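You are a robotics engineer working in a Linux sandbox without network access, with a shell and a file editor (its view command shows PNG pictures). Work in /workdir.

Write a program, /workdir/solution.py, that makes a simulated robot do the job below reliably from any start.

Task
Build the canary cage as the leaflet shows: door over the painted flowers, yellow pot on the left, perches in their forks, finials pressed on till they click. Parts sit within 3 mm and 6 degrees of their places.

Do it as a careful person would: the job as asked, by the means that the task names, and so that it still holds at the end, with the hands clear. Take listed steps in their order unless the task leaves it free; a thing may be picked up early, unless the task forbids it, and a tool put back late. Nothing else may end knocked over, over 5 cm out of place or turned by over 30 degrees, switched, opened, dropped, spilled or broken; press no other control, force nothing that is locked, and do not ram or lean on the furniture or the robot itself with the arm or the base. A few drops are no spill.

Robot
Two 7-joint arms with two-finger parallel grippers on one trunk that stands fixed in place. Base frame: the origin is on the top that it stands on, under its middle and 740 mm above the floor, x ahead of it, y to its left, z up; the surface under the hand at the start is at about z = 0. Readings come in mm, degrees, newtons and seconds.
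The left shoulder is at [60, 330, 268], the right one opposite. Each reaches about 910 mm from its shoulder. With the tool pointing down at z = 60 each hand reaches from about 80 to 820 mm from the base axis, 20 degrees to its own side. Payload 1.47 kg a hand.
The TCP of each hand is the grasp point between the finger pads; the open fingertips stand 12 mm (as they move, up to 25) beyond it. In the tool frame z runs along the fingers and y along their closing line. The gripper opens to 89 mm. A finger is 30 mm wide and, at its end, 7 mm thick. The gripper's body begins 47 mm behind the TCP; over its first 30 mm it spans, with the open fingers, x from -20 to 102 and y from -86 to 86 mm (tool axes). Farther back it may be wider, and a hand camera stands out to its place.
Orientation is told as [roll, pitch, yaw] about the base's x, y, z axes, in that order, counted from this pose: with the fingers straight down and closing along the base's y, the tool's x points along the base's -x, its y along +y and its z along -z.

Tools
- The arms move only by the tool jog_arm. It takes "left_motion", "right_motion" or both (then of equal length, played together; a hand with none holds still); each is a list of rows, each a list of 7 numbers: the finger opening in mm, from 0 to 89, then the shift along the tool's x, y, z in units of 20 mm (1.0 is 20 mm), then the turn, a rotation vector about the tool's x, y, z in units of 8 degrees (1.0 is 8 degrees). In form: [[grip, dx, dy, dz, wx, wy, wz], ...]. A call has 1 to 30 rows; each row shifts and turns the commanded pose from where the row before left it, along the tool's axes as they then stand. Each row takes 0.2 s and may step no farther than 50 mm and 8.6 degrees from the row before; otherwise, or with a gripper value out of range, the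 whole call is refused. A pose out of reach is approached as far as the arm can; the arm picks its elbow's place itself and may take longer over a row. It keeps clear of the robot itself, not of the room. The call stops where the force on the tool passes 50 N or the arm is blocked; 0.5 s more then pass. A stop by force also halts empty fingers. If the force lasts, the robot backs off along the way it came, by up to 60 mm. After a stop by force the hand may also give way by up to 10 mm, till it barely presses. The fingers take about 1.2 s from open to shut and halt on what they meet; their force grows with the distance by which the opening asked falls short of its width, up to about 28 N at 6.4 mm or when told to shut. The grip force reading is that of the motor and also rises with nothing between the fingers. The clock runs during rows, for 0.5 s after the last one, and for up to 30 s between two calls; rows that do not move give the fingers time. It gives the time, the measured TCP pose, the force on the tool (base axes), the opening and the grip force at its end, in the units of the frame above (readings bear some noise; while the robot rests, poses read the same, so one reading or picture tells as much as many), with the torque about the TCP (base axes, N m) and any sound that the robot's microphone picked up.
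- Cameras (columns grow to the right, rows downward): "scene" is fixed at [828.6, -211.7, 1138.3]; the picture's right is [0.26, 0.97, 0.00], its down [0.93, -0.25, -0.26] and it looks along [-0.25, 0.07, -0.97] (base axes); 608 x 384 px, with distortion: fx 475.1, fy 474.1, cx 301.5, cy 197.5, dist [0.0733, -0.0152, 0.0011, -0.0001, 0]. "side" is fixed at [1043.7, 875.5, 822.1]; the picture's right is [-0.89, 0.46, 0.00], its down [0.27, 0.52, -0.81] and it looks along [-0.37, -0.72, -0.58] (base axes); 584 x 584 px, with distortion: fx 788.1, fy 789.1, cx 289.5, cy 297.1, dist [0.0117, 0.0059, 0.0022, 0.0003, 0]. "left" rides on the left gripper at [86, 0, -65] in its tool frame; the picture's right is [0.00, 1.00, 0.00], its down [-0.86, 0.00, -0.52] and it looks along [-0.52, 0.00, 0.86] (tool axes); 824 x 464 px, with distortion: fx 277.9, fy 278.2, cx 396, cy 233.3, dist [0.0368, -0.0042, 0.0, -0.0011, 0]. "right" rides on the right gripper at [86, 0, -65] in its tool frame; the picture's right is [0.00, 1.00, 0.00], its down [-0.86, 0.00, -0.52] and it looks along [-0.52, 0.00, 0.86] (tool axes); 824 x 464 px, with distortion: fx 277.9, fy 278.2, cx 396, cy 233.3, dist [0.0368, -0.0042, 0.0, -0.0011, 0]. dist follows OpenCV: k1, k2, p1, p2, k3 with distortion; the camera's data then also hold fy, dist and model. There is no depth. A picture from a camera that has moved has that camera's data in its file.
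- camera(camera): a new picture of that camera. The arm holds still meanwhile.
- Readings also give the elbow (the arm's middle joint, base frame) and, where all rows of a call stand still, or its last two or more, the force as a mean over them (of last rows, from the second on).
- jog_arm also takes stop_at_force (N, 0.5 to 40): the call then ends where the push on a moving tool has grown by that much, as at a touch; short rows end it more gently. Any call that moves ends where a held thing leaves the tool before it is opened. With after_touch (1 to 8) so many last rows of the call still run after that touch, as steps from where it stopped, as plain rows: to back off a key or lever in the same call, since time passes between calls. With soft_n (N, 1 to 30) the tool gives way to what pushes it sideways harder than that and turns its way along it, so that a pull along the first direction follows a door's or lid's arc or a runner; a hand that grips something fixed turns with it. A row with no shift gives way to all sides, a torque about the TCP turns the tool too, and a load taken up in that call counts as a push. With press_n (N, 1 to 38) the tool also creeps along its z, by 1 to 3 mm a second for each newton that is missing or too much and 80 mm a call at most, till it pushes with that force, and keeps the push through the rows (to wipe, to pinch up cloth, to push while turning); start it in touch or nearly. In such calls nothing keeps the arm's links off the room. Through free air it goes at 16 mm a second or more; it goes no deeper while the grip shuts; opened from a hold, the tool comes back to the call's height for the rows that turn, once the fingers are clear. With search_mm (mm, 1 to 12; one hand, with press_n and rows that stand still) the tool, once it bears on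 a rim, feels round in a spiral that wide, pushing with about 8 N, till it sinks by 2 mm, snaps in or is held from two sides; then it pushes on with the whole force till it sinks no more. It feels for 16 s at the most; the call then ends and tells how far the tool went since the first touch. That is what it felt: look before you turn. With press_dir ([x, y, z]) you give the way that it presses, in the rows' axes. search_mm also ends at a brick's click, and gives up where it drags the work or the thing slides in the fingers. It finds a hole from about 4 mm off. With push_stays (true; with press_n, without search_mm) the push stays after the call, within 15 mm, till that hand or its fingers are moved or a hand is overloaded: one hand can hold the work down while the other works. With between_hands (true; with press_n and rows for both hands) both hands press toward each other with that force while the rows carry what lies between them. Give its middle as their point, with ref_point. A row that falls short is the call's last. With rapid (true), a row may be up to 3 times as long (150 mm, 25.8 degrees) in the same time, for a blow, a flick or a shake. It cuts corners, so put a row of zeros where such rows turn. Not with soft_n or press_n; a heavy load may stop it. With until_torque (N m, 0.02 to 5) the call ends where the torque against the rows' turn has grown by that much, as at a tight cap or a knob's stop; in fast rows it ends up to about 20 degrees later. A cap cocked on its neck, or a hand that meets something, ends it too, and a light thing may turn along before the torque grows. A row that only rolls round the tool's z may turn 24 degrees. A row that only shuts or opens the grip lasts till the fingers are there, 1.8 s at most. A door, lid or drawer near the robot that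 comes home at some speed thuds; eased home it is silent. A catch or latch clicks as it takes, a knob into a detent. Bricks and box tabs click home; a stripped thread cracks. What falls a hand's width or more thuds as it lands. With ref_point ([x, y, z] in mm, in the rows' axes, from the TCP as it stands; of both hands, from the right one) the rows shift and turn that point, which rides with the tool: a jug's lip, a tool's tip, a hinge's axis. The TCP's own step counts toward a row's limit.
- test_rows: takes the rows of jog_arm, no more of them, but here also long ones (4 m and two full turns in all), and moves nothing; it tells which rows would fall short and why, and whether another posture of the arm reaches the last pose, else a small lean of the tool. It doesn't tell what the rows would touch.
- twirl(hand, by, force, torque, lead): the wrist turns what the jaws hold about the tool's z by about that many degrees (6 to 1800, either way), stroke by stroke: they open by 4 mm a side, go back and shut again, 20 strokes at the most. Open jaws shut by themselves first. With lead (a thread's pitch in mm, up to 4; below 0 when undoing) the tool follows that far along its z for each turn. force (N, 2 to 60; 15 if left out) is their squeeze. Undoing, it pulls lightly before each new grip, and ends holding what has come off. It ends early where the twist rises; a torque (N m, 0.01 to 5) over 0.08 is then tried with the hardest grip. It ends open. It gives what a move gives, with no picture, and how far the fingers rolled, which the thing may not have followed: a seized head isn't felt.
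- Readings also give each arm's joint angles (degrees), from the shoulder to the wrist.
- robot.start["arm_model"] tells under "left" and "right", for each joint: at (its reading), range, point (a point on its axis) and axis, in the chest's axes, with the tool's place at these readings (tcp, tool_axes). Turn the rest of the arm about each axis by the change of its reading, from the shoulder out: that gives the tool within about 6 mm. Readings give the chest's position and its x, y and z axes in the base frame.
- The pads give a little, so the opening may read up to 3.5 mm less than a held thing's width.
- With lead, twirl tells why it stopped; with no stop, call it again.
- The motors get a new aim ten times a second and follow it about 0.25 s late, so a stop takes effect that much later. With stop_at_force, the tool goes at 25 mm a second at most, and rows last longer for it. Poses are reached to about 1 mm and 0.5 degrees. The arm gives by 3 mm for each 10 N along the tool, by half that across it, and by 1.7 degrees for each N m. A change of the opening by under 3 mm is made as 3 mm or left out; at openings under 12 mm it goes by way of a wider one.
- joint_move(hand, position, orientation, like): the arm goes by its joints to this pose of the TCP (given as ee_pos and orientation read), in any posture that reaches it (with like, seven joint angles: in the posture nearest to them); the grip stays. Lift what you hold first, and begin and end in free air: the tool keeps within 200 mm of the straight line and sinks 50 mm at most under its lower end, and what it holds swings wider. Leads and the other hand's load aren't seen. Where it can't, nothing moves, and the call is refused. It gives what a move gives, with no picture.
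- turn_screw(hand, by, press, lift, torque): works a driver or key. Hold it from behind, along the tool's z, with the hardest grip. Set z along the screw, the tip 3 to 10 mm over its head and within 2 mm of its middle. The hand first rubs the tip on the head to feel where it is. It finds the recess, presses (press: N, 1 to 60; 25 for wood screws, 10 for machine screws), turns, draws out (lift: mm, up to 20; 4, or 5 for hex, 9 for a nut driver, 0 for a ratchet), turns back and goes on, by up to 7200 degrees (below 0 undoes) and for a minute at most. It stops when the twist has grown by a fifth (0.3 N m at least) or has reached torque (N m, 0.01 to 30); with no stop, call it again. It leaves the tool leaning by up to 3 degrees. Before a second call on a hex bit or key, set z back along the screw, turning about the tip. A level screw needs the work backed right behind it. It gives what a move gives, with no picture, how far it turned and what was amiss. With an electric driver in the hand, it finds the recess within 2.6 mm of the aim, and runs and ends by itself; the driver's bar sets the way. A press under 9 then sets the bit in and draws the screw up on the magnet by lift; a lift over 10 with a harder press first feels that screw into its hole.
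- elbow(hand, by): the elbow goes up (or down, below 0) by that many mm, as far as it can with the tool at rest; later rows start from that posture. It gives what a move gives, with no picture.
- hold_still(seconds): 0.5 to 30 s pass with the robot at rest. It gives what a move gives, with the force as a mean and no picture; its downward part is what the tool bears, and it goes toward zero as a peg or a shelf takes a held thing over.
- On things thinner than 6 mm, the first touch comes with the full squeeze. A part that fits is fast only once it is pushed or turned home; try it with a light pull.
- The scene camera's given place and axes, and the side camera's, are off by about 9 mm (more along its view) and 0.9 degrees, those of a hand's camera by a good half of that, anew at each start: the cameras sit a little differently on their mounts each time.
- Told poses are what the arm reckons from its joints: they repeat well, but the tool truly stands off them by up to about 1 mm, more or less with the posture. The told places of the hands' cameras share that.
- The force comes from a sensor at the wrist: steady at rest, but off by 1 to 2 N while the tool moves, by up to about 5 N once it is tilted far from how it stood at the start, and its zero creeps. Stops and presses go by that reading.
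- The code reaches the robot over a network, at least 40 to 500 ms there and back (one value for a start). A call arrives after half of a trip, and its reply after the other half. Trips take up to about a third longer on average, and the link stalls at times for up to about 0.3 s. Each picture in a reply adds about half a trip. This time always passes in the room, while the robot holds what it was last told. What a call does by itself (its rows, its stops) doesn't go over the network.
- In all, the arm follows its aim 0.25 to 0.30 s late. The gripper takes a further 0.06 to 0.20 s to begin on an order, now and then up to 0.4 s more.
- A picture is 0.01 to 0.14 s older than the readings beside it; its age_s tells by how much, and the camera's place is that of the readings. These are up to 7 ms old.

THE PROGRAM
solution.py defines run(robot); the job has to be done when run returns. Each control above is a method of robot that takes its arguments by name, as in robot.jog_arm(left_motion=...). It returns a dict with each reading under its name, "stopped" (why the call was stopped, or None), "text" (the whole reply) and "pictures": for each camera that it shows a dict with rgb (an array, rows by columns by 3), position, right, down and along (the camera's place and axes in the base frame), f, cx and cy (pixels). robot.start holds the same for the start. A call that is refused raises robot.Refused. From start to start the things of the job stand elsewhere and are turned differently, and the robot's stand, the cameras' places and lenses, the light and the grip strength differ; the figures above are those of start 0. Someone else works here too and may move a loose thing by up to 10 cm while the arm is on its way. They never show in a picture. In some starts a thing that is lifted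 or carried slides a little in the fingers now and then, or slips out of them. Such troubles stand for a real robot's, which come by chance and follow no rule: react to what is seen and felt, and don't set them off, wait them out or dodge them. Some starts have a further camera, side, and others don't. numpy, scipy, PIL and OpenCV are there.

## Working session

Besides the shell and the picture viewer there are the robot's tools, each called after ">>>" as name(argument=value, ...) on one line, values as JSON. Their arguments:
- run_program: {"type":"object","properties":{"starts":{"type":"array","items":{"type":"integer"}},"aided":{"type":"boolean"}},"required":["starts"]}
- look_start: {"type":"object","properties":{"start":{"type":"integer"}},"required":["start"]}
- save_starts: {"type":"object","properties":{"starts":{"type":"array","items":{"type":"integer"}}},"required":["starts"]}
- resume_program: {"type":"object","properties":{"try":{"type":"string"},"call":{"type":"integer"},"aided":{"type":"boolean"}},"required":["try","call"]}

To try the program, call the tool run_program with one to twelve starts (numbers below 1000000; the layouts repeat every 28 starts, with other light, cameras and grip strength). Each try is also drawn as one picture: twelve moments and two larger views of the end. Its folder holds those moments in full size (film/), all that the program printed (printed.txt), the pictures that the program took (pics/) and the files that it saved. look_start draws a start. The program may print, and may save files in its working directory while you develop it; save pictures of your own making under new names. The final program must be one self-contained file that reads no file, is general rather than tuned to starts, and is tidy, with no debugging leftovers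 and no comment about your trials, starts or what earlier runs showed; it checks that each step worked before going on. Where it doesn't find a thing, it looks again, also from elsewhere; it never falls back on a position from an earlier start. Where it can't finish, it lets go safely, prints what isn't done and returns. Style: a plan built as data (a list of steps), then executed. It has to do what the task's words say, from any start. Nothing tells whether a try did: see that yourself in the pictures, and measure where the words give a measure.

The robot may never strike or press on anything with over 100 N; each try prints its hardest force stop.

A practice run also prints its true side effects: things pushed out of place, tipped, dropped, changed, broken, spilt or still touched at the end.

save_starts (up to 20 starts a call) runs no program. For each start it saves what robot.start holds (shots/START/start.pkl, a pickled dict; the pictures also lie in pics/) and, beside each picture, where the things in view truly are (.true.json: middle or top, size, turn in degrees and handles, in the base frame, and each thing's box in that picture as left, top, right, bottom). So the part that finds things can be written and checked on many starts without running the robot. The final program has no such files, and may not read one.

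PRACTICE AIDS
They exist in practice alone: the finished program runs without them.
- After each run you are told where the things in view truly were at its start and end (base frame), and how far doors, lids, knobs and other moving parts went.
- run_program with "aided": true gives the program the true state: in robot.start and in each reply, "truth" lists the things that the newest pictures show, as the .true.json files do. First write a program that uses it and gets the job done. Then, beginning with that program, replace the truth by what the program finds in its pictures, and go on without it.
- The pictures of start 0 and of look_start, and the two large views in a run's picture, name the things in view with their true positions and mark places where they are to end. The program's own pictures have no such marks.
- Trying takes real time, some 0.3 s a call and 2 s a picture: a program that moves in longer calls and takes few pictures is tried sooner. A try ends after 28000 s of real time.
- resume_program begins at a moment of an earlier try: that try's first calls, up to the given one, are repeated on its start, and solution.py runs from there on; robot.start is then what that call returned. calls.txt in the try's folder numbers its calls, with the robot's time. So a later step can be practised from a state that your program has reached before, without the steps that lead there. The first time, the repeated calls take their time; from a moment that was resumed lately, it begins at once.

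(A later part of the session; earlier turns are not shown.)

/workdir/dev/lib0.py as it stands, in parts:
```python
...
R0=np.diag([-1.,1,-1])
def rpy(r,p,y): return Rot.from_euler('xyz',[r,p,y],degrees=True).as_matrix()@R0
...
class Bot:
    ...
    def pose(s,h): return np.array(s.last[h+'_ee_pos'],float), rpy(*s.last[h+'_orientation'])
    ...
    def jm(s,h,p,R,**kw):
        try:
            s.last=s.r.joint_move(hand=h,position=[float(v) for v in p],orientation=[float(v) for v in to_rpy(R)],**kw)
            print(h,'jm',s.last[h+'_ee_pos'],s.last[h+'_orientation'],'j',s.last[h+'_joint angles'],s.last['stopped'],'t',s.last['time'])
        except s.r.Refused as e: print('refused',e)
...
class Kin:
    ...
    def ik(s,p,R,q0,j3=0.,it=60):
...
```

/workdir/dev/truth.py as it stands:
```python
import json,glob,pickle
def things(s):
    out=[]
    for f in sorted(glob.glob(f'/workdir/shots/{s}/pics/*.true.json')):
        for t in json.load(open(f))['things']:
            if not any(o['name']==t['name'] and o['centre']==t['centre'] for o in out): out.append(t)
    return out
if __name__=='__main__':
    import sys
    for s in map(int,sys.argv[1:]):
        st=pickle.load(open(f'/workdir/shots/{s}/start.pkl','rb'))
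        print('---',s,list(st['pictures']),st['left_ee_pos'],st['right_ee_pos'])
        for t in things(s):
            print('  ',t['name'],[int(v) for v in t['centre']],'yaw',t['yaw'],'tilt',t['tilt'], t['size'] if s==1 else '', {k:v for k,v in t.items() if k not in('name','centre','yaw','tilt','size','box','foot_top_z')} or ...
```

View /workdir/v/a.png

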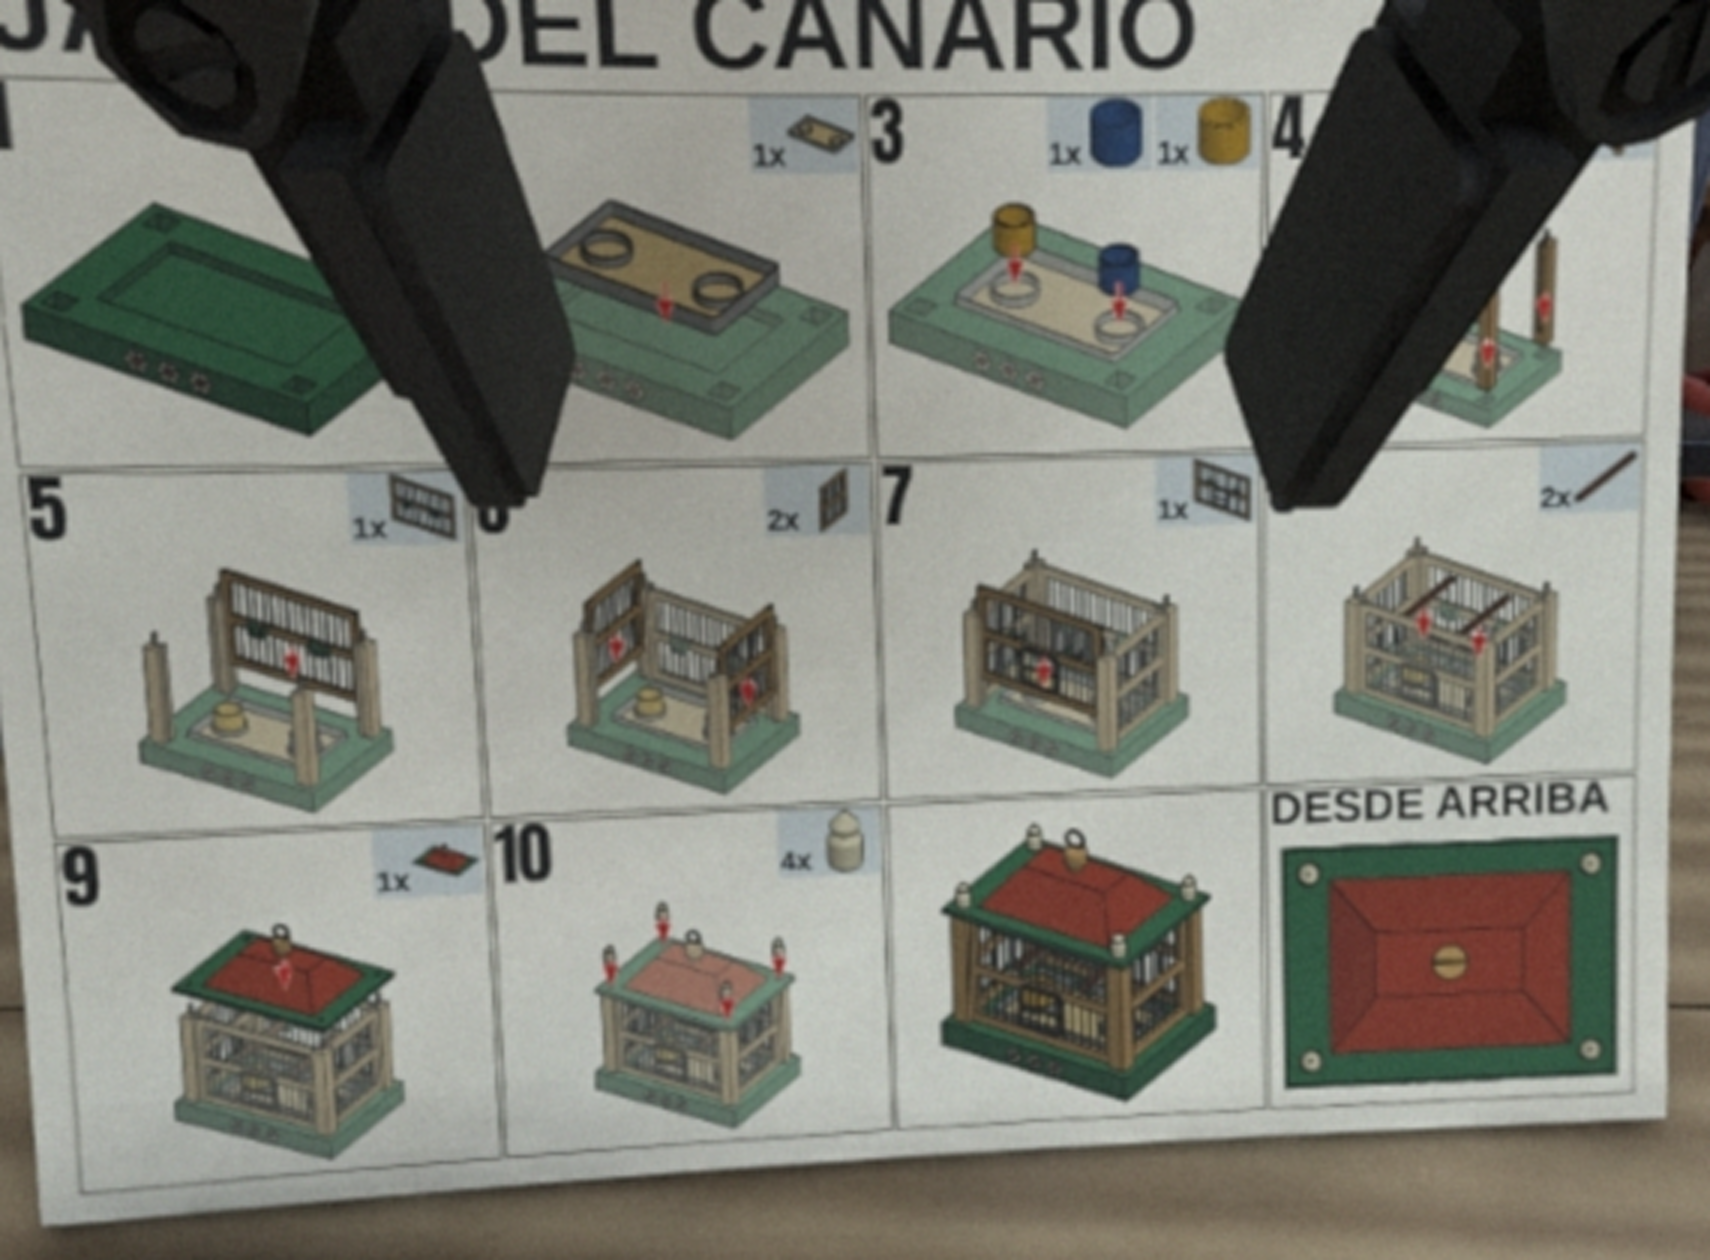

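View /workdir/v/m1.png

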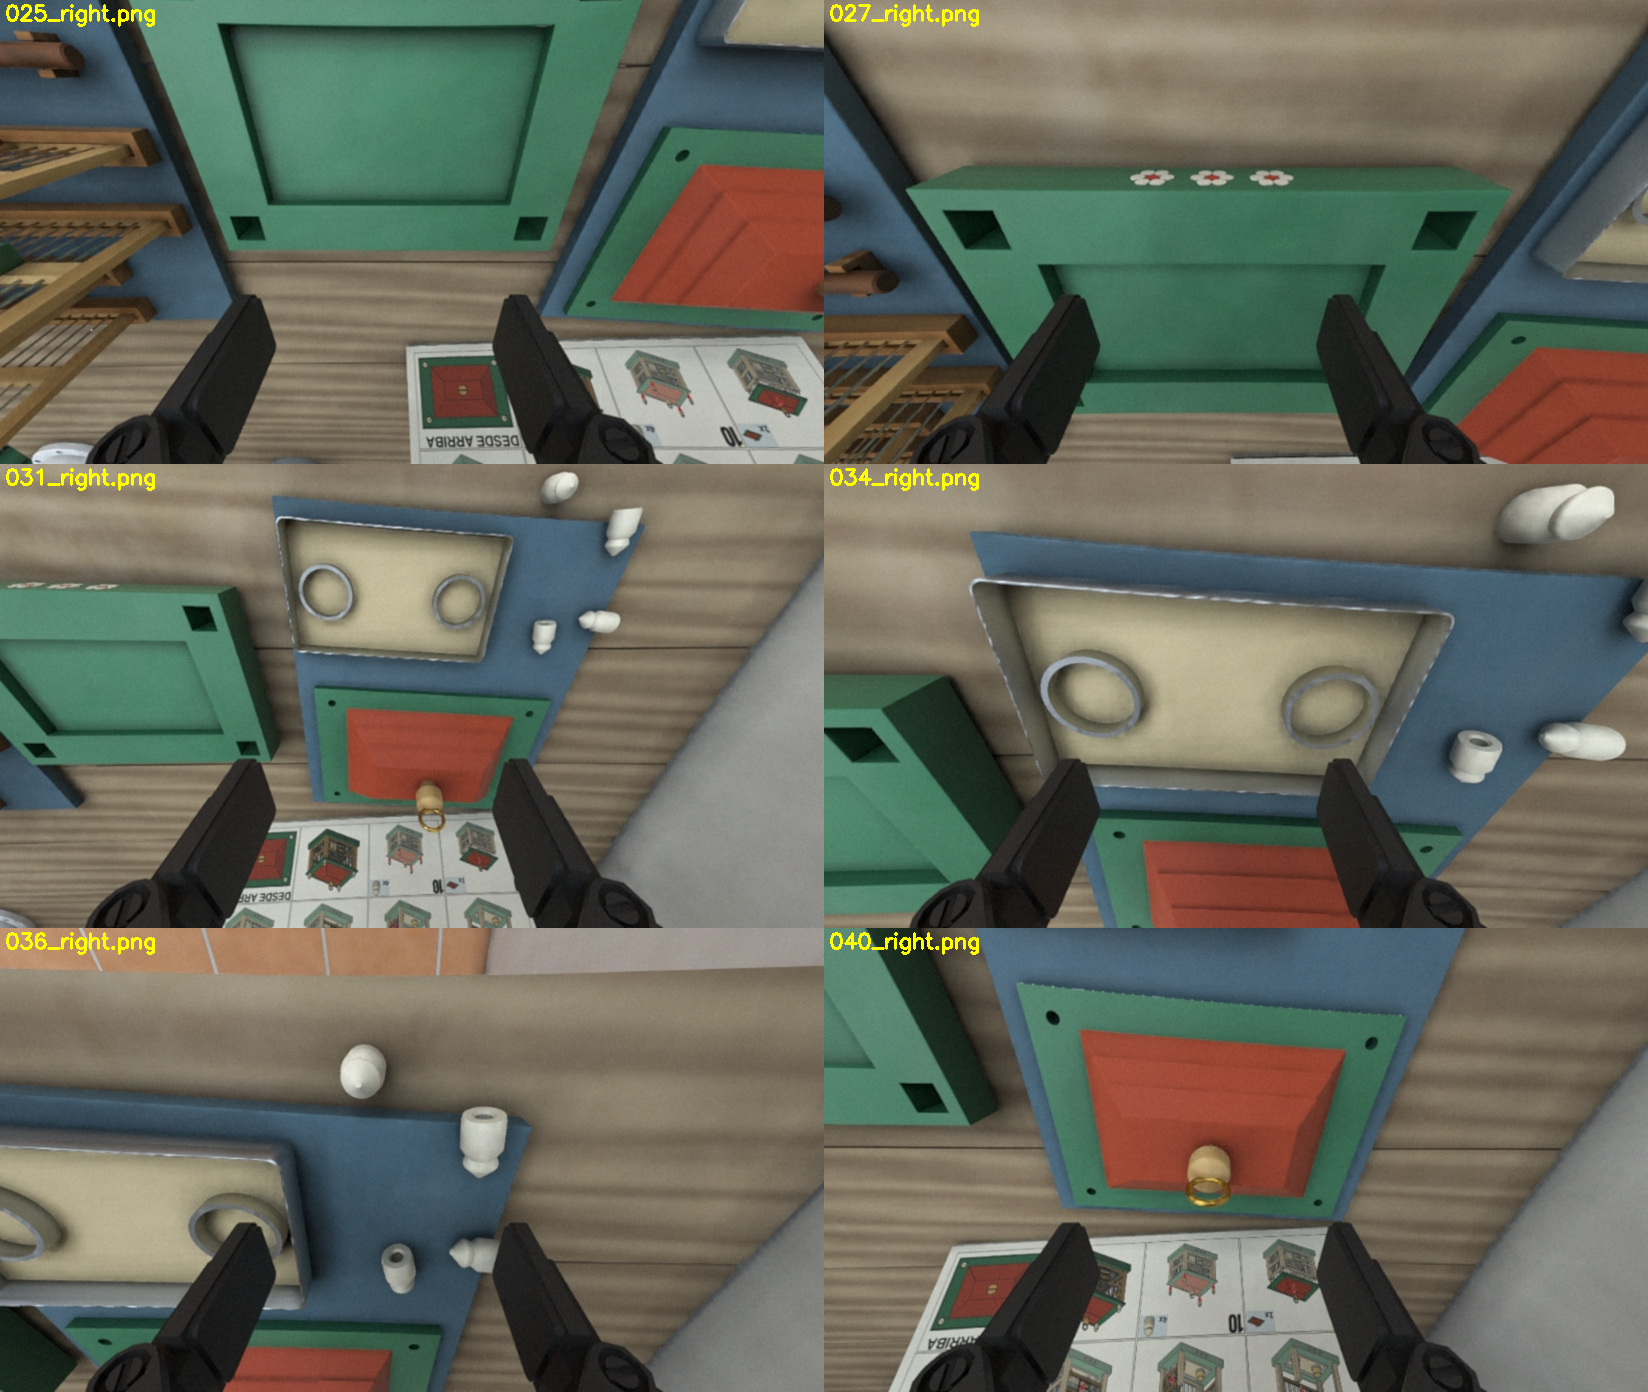

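View /workdir/v/m2.png

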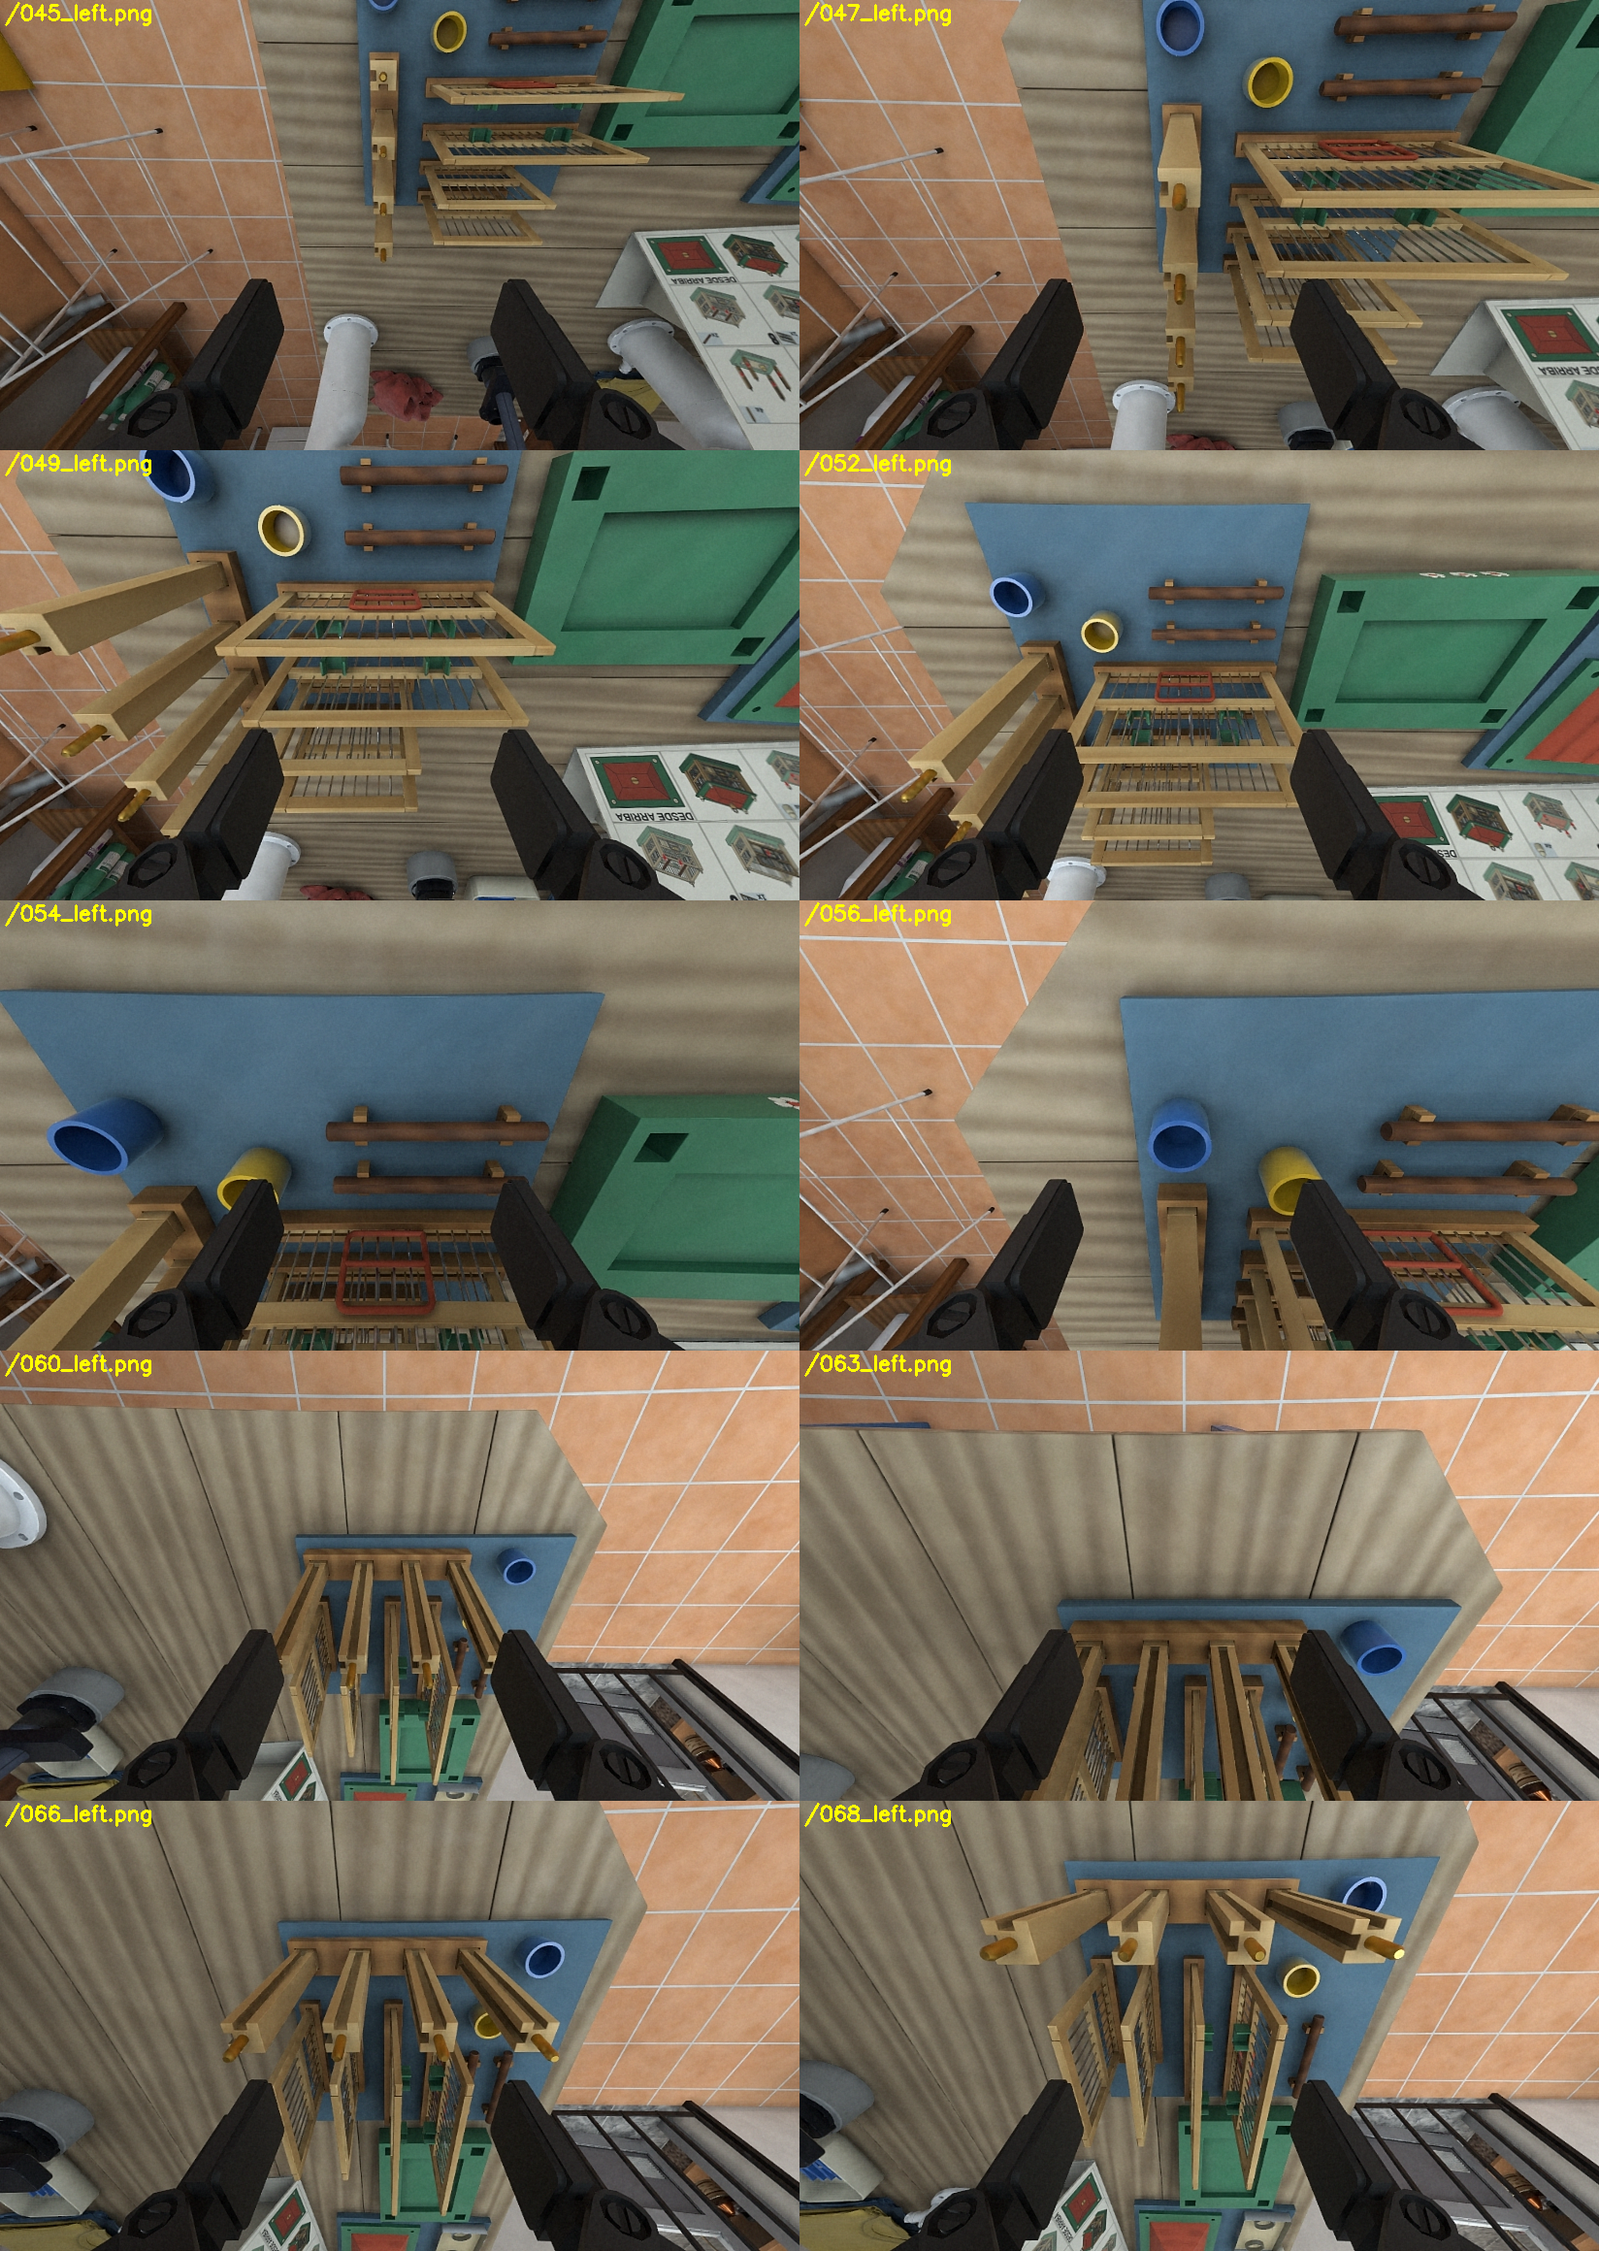

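```bash
cd /workdir
python3 -c "
import cv2,numpy as np
def crop(f,x0,y0,x1,y1,s): return cv2.resize(cv2.imread('runs/005_start4/pics/'+f)[y0:y1,x0:x1],None,fx=s,fy=s,interpolation=cv2.INTER_CUBIC)
a=crop('068_left.png',180,60,640,260,3.5)
b=crop('049_left.png',210,110,590,300,4.237)
cv2.imwrite('v/a.png',np.vstack([a[:,:1610],b[:,:1610]]))
"
```

```text
(no output)
```

View /workdir/v/a.png

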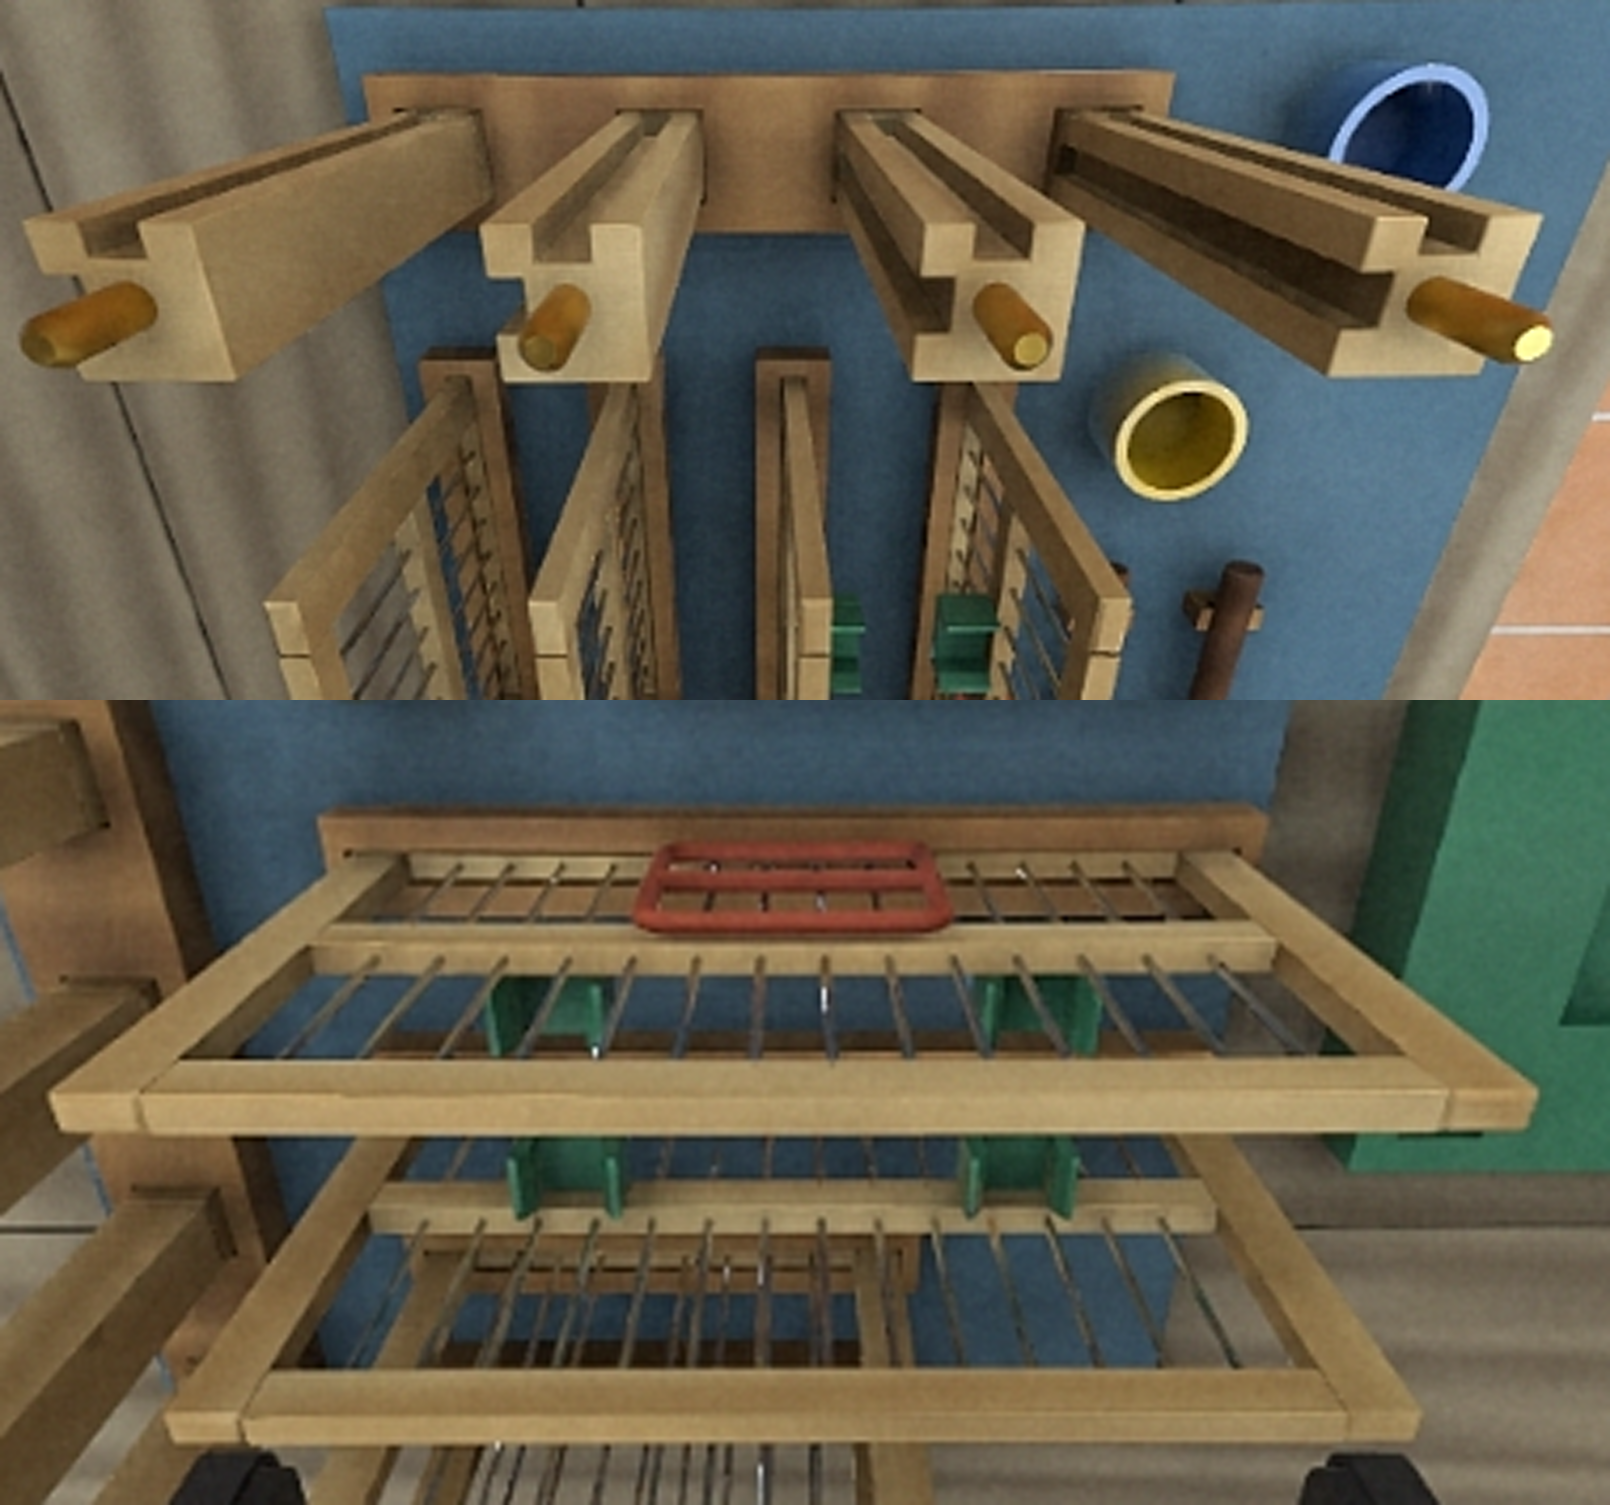

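```bash
cd /workdir; cat > dev/meas.py <<'E'
"""dev-only: measure dimensions by fitting parametric wireframes to pictures"""
import numpy as np, cv2, json
from scipy.spatial.transform import Rotation as Rot
from scipy.optimize import least_squares
np.set_printoptions(precision=2,suppress=True,linewidth=200)
class V:
    def __init__(s,f):
        j=json.load(open(f.replace('.png','.json'))); s.f=f
        s.bgr=cv2.imread(f); s.img=cv2.GaussianBlur(s.bgr.astype(np.float32),(0,0),.6)
        s.R0=Rot.from_matrix(np.array([j['right'],j['down'],j['along']]).T).as_matrix(); s.p0=np.array(j['position'])
        s.K=np.array([j['f'],j['fy']]);s.c=np.array([j['cx'],j['cy']]);s.d=j['dist']; s.set(np.zeros(6))
    def set(s,e):
        s.p=s.p0+s.R0@e[:3]; s.R=s.R0@Rot.from_rotvec(e[3:6],degrees=True).as_matrix()
        s.ex=e[6:] if len(e)>6 else np.zeros(3)
    def proj(s,P):
        c=(np.atleast_2d(P)-s.p)@s.R; x,y=c[:,0]/c[:,2],c[:,1]/c[:,2]; r=x*x+y*y;k1,k2,p1,p2,k3=s.d
        g=1+k1*r+k2*r*r+k3*r**3
        return np.c_[x*g+2*p1*x*y+p2*(r+2*x*x),y*g+p1*(r+2*y*y)+2*p2*x*y]*s.K*(1+s.ex[0]/100)+s.c+s.ex[1:]
    def ray(s,uv):
        K=np.array([[s.K[0],0,s.c[0]],[0,s.K[1],s.c[1]],[0,0,1]])
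        n=cv2.undistortPoints(np.array(uv,float).reshape(-1,1,2),K,np.array(s.d,float)).reshape(-1,2)
        return np.c_[n,np.ones(len(n))]@s.R.T
    def hit(s,uv,z,ax=2):
        r=s.ray(uv); return s.p+r*((z-s.p[ax])/r[:,ax])[:,None]
def seg(a,b,n=12):
    a,b=np.array(a,float),np.array(b,float);t=np.linspace(.12,.88,n)[:,None]
    return np.c_[a+(b-a)*t,np.tile((b-a)/np.linalg.norm(b-a),(n,1))]
def rect(cx,cy,z,sx,sy,n=12):
    c=[(cx-sx/2,cy-sy/2,z),(cx+sx/2,cy-sy/2,z),(cx+sx/2,cy+sy/2,z),(cx-sx/2,cy+sy/2,z)]
    return np.vstack([seg(c[i],c[(i+1)%4],n) for i in range(4)])
def circ(cx,cy,z,r,n=24):
    a=np.arange(n)*2*np.pi/n
    return np.c_[cx+r*np.cos(a),cy+r*np.sin(a),z+0*a,-np.sin(a),np.cos(a),0*a]
def place(S,x,y,z,yaw):
    R=Rot.from_euler('z',yaw,degrees=True).as_matrix()
    return np.c_[S[:,:3]@R.T+[x,y,z],S[:,3:]@R.T]
def match(v,S,r):
    u=v.proj(S[:,:3]);t=v.proj(S[:,:3]+.5*S[:,3:])-u;t/=np.linalg.norm(t,axis=1)[:,None];n=np.c_[-t[:,1],t[:,0]]
    o=np.arange(-r-1,r+1.01,.5)
    pr=0
    for k in(-1,0,1):
        q=(u[:,None]+n[:,None]*o[None,:,None]+k*t[:,None]).astype(np.float32)
        pr=pr+cv2.remap(v.img,q[...,0],q[...,1],cv2.INTER_LINEAR)/3
    g=np.linalg.norm(pr[:,2:]-pr[:,:-2],axis=2);o=o[1:-1]
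    i=g[:,1:-1].argmax(1)+1;I=np.arange(len(u));a,b,c=g[I,i-1],g[I,i],g[I,i+1]
    d=o[i]+.25*(a-c)/np.minimum(a-2*b+c,-1e-6)
    h,w=v.img.shape[:2]
    ok=(b>4)&(b>=a)&(b>=c)&(u[:,0]>3)&(u[:,0]<w-3)&(u[:,1]>3)&(u[:,1]<h-3)&((S[:,:3]-v.p)@v.R[:,2]>20)&(pr.max(2).min(1)>-1)&(pr.max(2).max(1)>45)
    return u+n*d[:,None],n,ok
def fit(views,model,par,free,e,free_e=(),rs=(8,5,3,2,1.5,1.5),quiet=False):
    par=dict(par);e=np.array(e,float);fe=list(free_e)
    def unpack(x):
        p=dict(par);p.update(zip(free,x));ee=e.copy();ee[fe]=x[len(free):];return p,ee
    x=np.r_[[par[k] for k in free],e[fe]]
    for r in rs:
        p,ee=unpack(x);S=model(p);M=[]
        for v in views: v.set(ee);M.append(match(v,S,r))
        def res(x):
            p,ee=unpack(x);S=model(p);o=[]
            for v,(m,n,ok) in zip(views,M):
                v.set(ee);o.append(((v.proj(S[ok,:3])-m[ok])*n[ok]).sum(1))
            return np.concatenate(o)
        s=least_squares(res,x,loss='cauchy',f_scale=max(r/6,.25),diff_step=None,x_scale=1.);x=s.x
    p,ee=unpack(x)
    for v in views: v.set(ee)
    if not quiet: print({k:round(float(p[k]),2) for k in free},'e',ee,'n',len(s.fun),'med',np.median(np.abs(s.fun)).round(3))
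    return p,ee
def draw(v,S,box=None,sc=3):
    im=cv2.resize(v.bgr,None,fx=sc,fy=sc,interpolation=cv2.INTER_CUBIC)
    if S is not None:
      for u in v.proj(S[:,:3]):
        if abs(u).max()<3000: cv2.circle(im,tuple(int(round(((a+.5)*sc-.5)*8)) for a in u),8,(255,0,255),-1,cv2.LINE_AA,3)
    if box: im=im[box[1]*sc:box[3]*sc,box[0]*sc:box[2]*sc]
    return im
E
cat > dev/t2.py <<'E'
import sys;sys.path.insert(0,'/workdir/dev')
from meas import *
D='/workdir/runs/005_start4/pics/'
R=[V(D+f'{i:03d}_right.png') for i in(0,4,22,25,27,31,34,40)]
def base(p):
    S=[rect(0,0,p['h'],250,180,30),rect(0,0,p['h'],p['rx'],p['ry'],24)]
    for a in(-1,1):
        for b in(-1,1): S.append(rect(a*p['sx'],b*p['sy'],p['h'],p['s'],p['s'],5))
    return place(np.vstack(S),p['x'],p['y'],0,p['yaw'])
p=dict(x=590,y=-170,yaw=90,h=34,rx=172,ry=102,sx=104,sy=69,s=21.5)
p,e=fit(R,base,p,[],np.zeros(9),range(6),rs=(14,10,8,5))
p,e=fit(R,base,p,['rx','ry','sx','sy','s'],e,range(6))
p2,e2=fit(R,base,p,['rx','ry','sx','sy','s'],e,range(9))
p2,e2=fit(R,base,p,['rx','ry','sx','sy','s','x','y','yaw'],e2,range(9))
L=[V(D+f'{i:03d}_left.png') for i in(45,47,49,52,54,66,68)]
p3,el=fit(L,base,p,[],np.zeros(9),range(6),rs=(10,8,5,3,2,1.5))
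for v in R:v.set(e)
cv2.imwrite('/workdir/v/a.png',np.vstack([draw(R[3],base(p),sc=2)[:600],draw(R[4],base(p),sc=2)[250:]]))
E
python3 dev/t2.py
```

```text
{} e [ 4.26  0.14  0.95 -0.4   0.19 -0.03  0.    0.    0.  ] n 1464 med 0.336
{'rx': 171.59, 'ry': 101.8, 'sx': 104.9, 'sy': 70.03, 's': 20.44} e [ 4.34 -0.03  0.97 -0.44  0.18 -0.03  0.    0.    0.  ] n 1453 med 0.205
{'rx': 171.72, 'ry': 101.87, 'sx': 104.91, 'sy': 70.1, 's': 20.48} e [ 4.23 -0.24  0.86 -0.32  0.15 -0.01  0.09 -0.34 -1.01] n 1454 med 0.18
{'rx': 171.8, 'ry': 101.94, 'sx': 104.96, 'sy': 70.13, 's': 20.51, 'x': 590.26, 'y': -169.42, 'yaw': 90.02} e [ 3.23 -0.59  1.09 -0.3   0.19 -0.02 -0.18 -0.8  -1.31] n 1451 med 0.179
{} e [-0.78  0.93 -1.57 -0.35  0.02 -0.21  0.    0.    0.  ] n 1385 med 0.306
```

View /workdir/v/a.png

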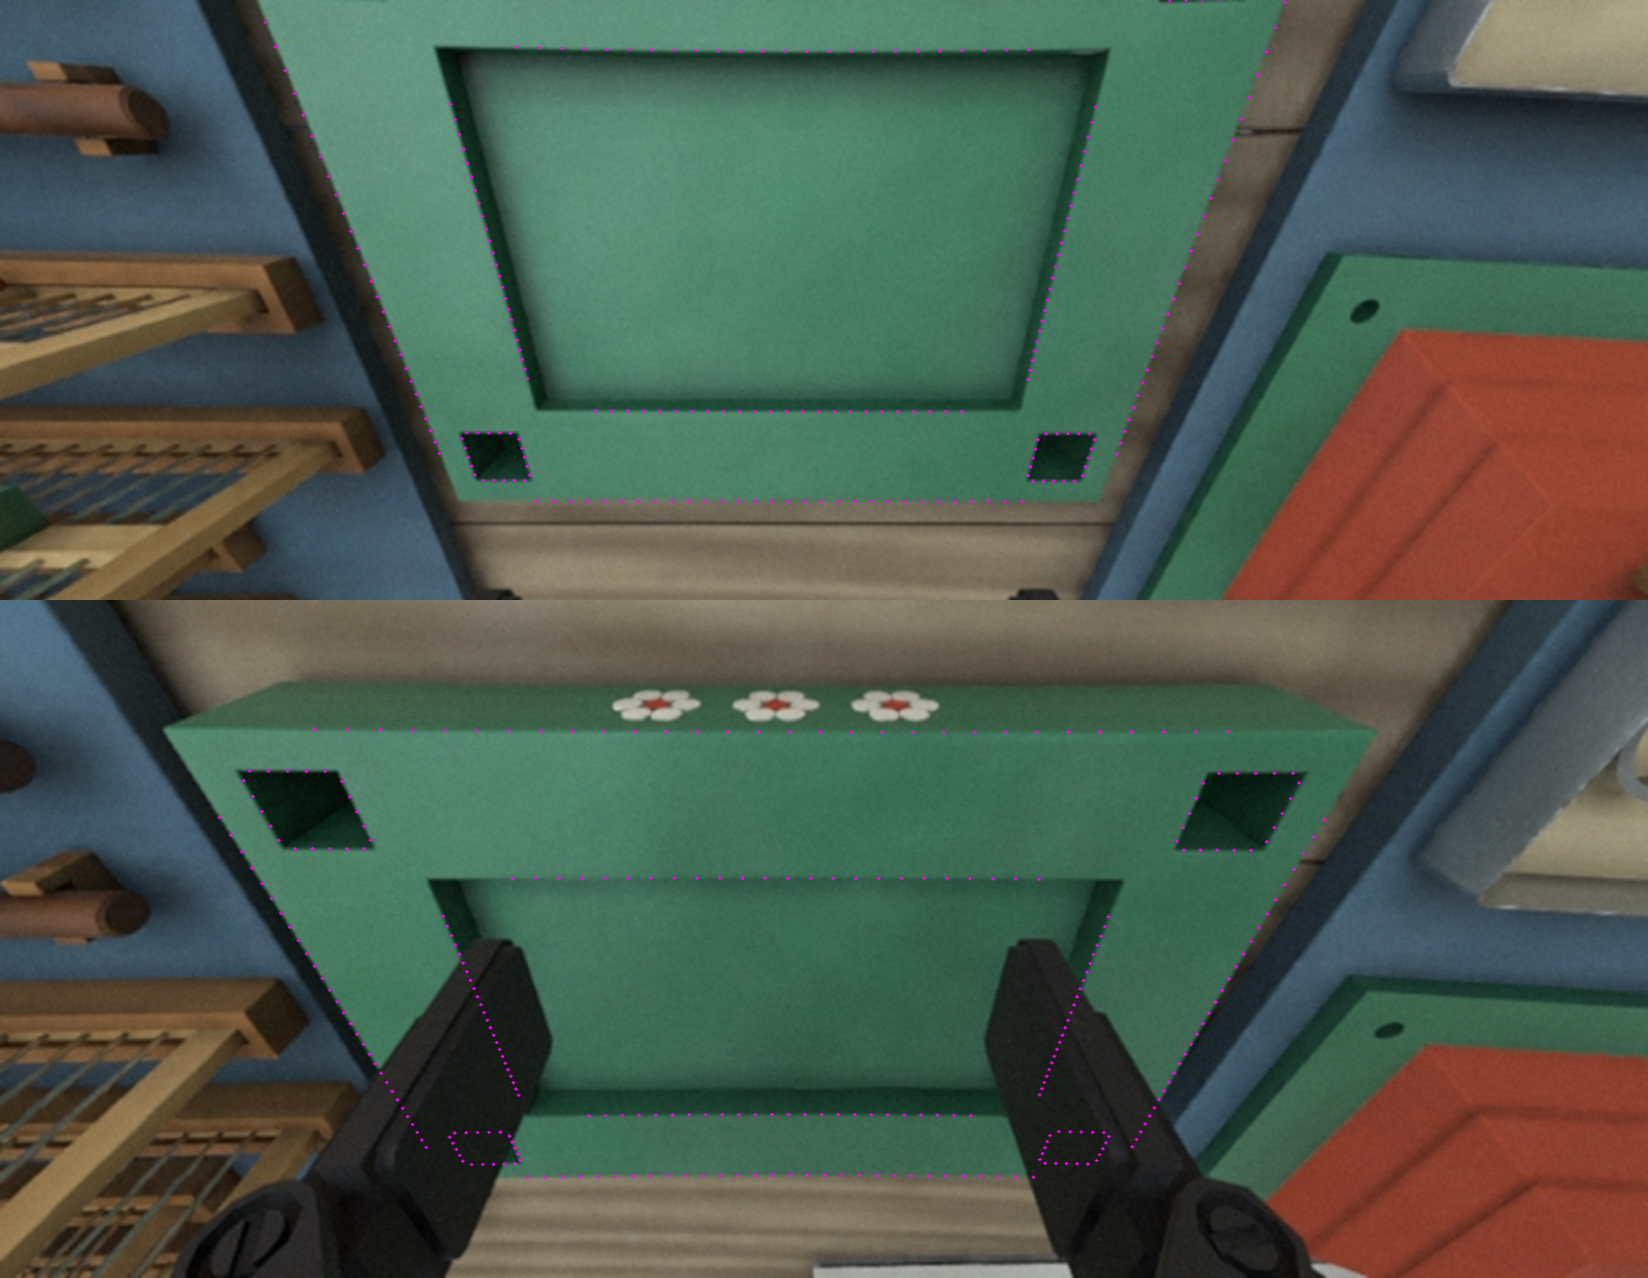

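```bash
cd /workdir; cat > dev/lib1.py <<'E'
class Bot(Bot):
    def __init__(s,robot):
        super().__init__(robot); s.cmd={h:s.pose(h) for h in('left','right')}
        s.K={h:Kin(robot.start['arm_model'][h]) for h in('left','right')}
    def show(s,h,tag=''):
        L=s.last
        print(tag,h[0],L[h+'_ee_pos'],L[h+'_orientation'],'F',L[h+'_contact_force'],'T',L[h+'_torque'],'w',L[h+'_grip_width'],L[h+'_finger_force'],'t',L['time'],L['stopped'] or '')
    def go(s,h,p=None,R=None,grip=None,step=40,wait=0,tag='go',**kw):
        p0,Ra=s.cmd[h]
        p=p0 if p is None else np.array(p,float)
        if R is None: R=Ra
        if grip is not None: s.grip[h]=grip
        rv=Rot.from_matrix(Ra.T@R).as_rotvec(degrees=True)
        n=int(max(1,np.ceil(np.linalg.norm(p-p0)/step),np.ceil(np.linalg.norm(rv)/8)))
        rows=[];Rc=Ra
        for i in range(n):
            rows.append([float(v) for v in [s.grip[h],*(Rc.T@(p-p0)/n/20),*(rv/n/8)]])
            Rc=Rc@Rot.from_rotvec(rv/n,degrees=True).as_matrix()
        rows+=[[s.grip[h],0,0,0,0,0,0]]*wait
        s.cmd[h]=(p,R)
        for i in range(0,len(rows),30):
            s.last=s.r.jog_arm(**{h+'_motion':rows[i:i+30]},**kw)
            if s.last['stopped'] or 'press_n' in kw: s.cmd[h]=s.pose(h);break
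        s.show(h,f'{tag} {p.round(1)}')
        return s.last
    def rel(s,h,d,**kw): return s.go(h,s.cmd[h][0]+d,**kw)
    def hold(s,h,t=.5):
        s.last=s.r.hold_still(seconds=t); s.show(h,'hold')
    def jm(s,h,p,R):
        q,e=s.K[h].ik(np.array(p,float),R,[0,0,0,100,0,70,0])
        super().jm(h,p,R,like=[float(v) for v in q]); s.cmd[h]=(np.array(p,float),R)
    def cam(s,c):
        r=s.r.camera(camera=c); s.truth=r.get('truth'); p=r['pictures'][c]
        print('  cam',c,p['position'],p['age_s']); return p
    def tr(s,name):
        T=s.truth['things'] if isinstance(s.truth,dict) else s.truth
        print('  truth',[(t['centre'],t['yaw'],t['tilt']) for t in T if t['name']==name])
E
cat dev/lib0.py dev/lib1.py > solution.py; cat >> solution.py <<'E'
def run(robot):
    b=Bot(robot);h='right'
    b.go(h,[480,-300,380],rpy(0,0,0))
    b.jm(h,[520,-300,380],rpy(0,0,180)); b.hold(h); b.hold(h)
    b.go(h,[590,-170,150]); b.hold(h); b.hold(h); b.cam(h)
    for d in ([.2,0,0],[.2,0,0],[.2,0,0],[-.2,0,0],[-.2,0,0],[0,.3,0],[0,.3,0],[0,-.3,0],[0,0,.3],[0,0,-.3],[0,0,-.3]): b.rel(h,d)
    b.go(h,[590,-170,200],rpy(0,0,90),wait=2); b.cam(h)
    b.go(h,[590,-170,200],rpy(0,0,30),wait=2); b.cam(h)
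    b.go(h,[590,-170,200],rpy(0,0,180),wait=2)
    b.go(h,[590,-170,200],rpy(0,0,270),wait=2); b.cam(h)
    b.go(h,[590,-170,200],rpy(0,0,330),wait=2); b.cam(h)
    b.go(h,[600,-350,150],rpy(0,0,270),wait=2); b.cam(h)
    b.go(h,[500,-330,90],rpy(20,0,270)@rpy(0,0,0)@R0 if False else Rot.from_euler('x',-25,degrees=True).as_matrix()@rpy(0,0,270),wait=2); b.cam(h)
    b.go(h,[676,-330,150],rpy(0,0,270),wait=2); b.cam(h)
    b.go(h,[676,-432,90],rpy(0,0,270),wait=2); b.cam(h)
    b.go(h,[690,-520,70],rpy(0,0,270),wait=2); b.cam(h)
    b.go(h,[690,-530,70],rpy(0,0,180),grip=30,wait=2); b.cam(h)
    b.go(h,[590,-170,150],rpy(0,0,180),grip=0,wait=2); b.cam(h)
    b.go(h,[590,-170,65],wait=2)
    b.go(h,[590,-170,40],stop_at_force=4,step=4); print(b.last['text'][:300]); b.hold(h)
    b.go(h,[590,-170,80],rpy(0,0,270))
    b.go(h,[520,-170,70],grip=60,wait=2)
    b.go(h,[520,-170,49],step=10)
    b.go(h,grip=0); b.hold(h)
    b.rel(h,[0,0,5],step=2,wait=3); b.rel(h,[0,0,10],step=3,wait=3); b.cam('side'); b.tr('cage base')
    b.rel(h,[0,0,20],step=3,wait=3); b.cam('side'); b.tr('cage base')
    b.rel(h,[0,0,-35],step=3,wait=3)
    b.rel(h,[-70,0,0],step=5,wait=3); b.cam('side'); b.tr('cage base')
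    b.go(h,grip=60); b.rel(h,[0,0,150]); b.go(h,[400,-300,350],rpy(0,0,180))
E
```

```text
(no output)
```

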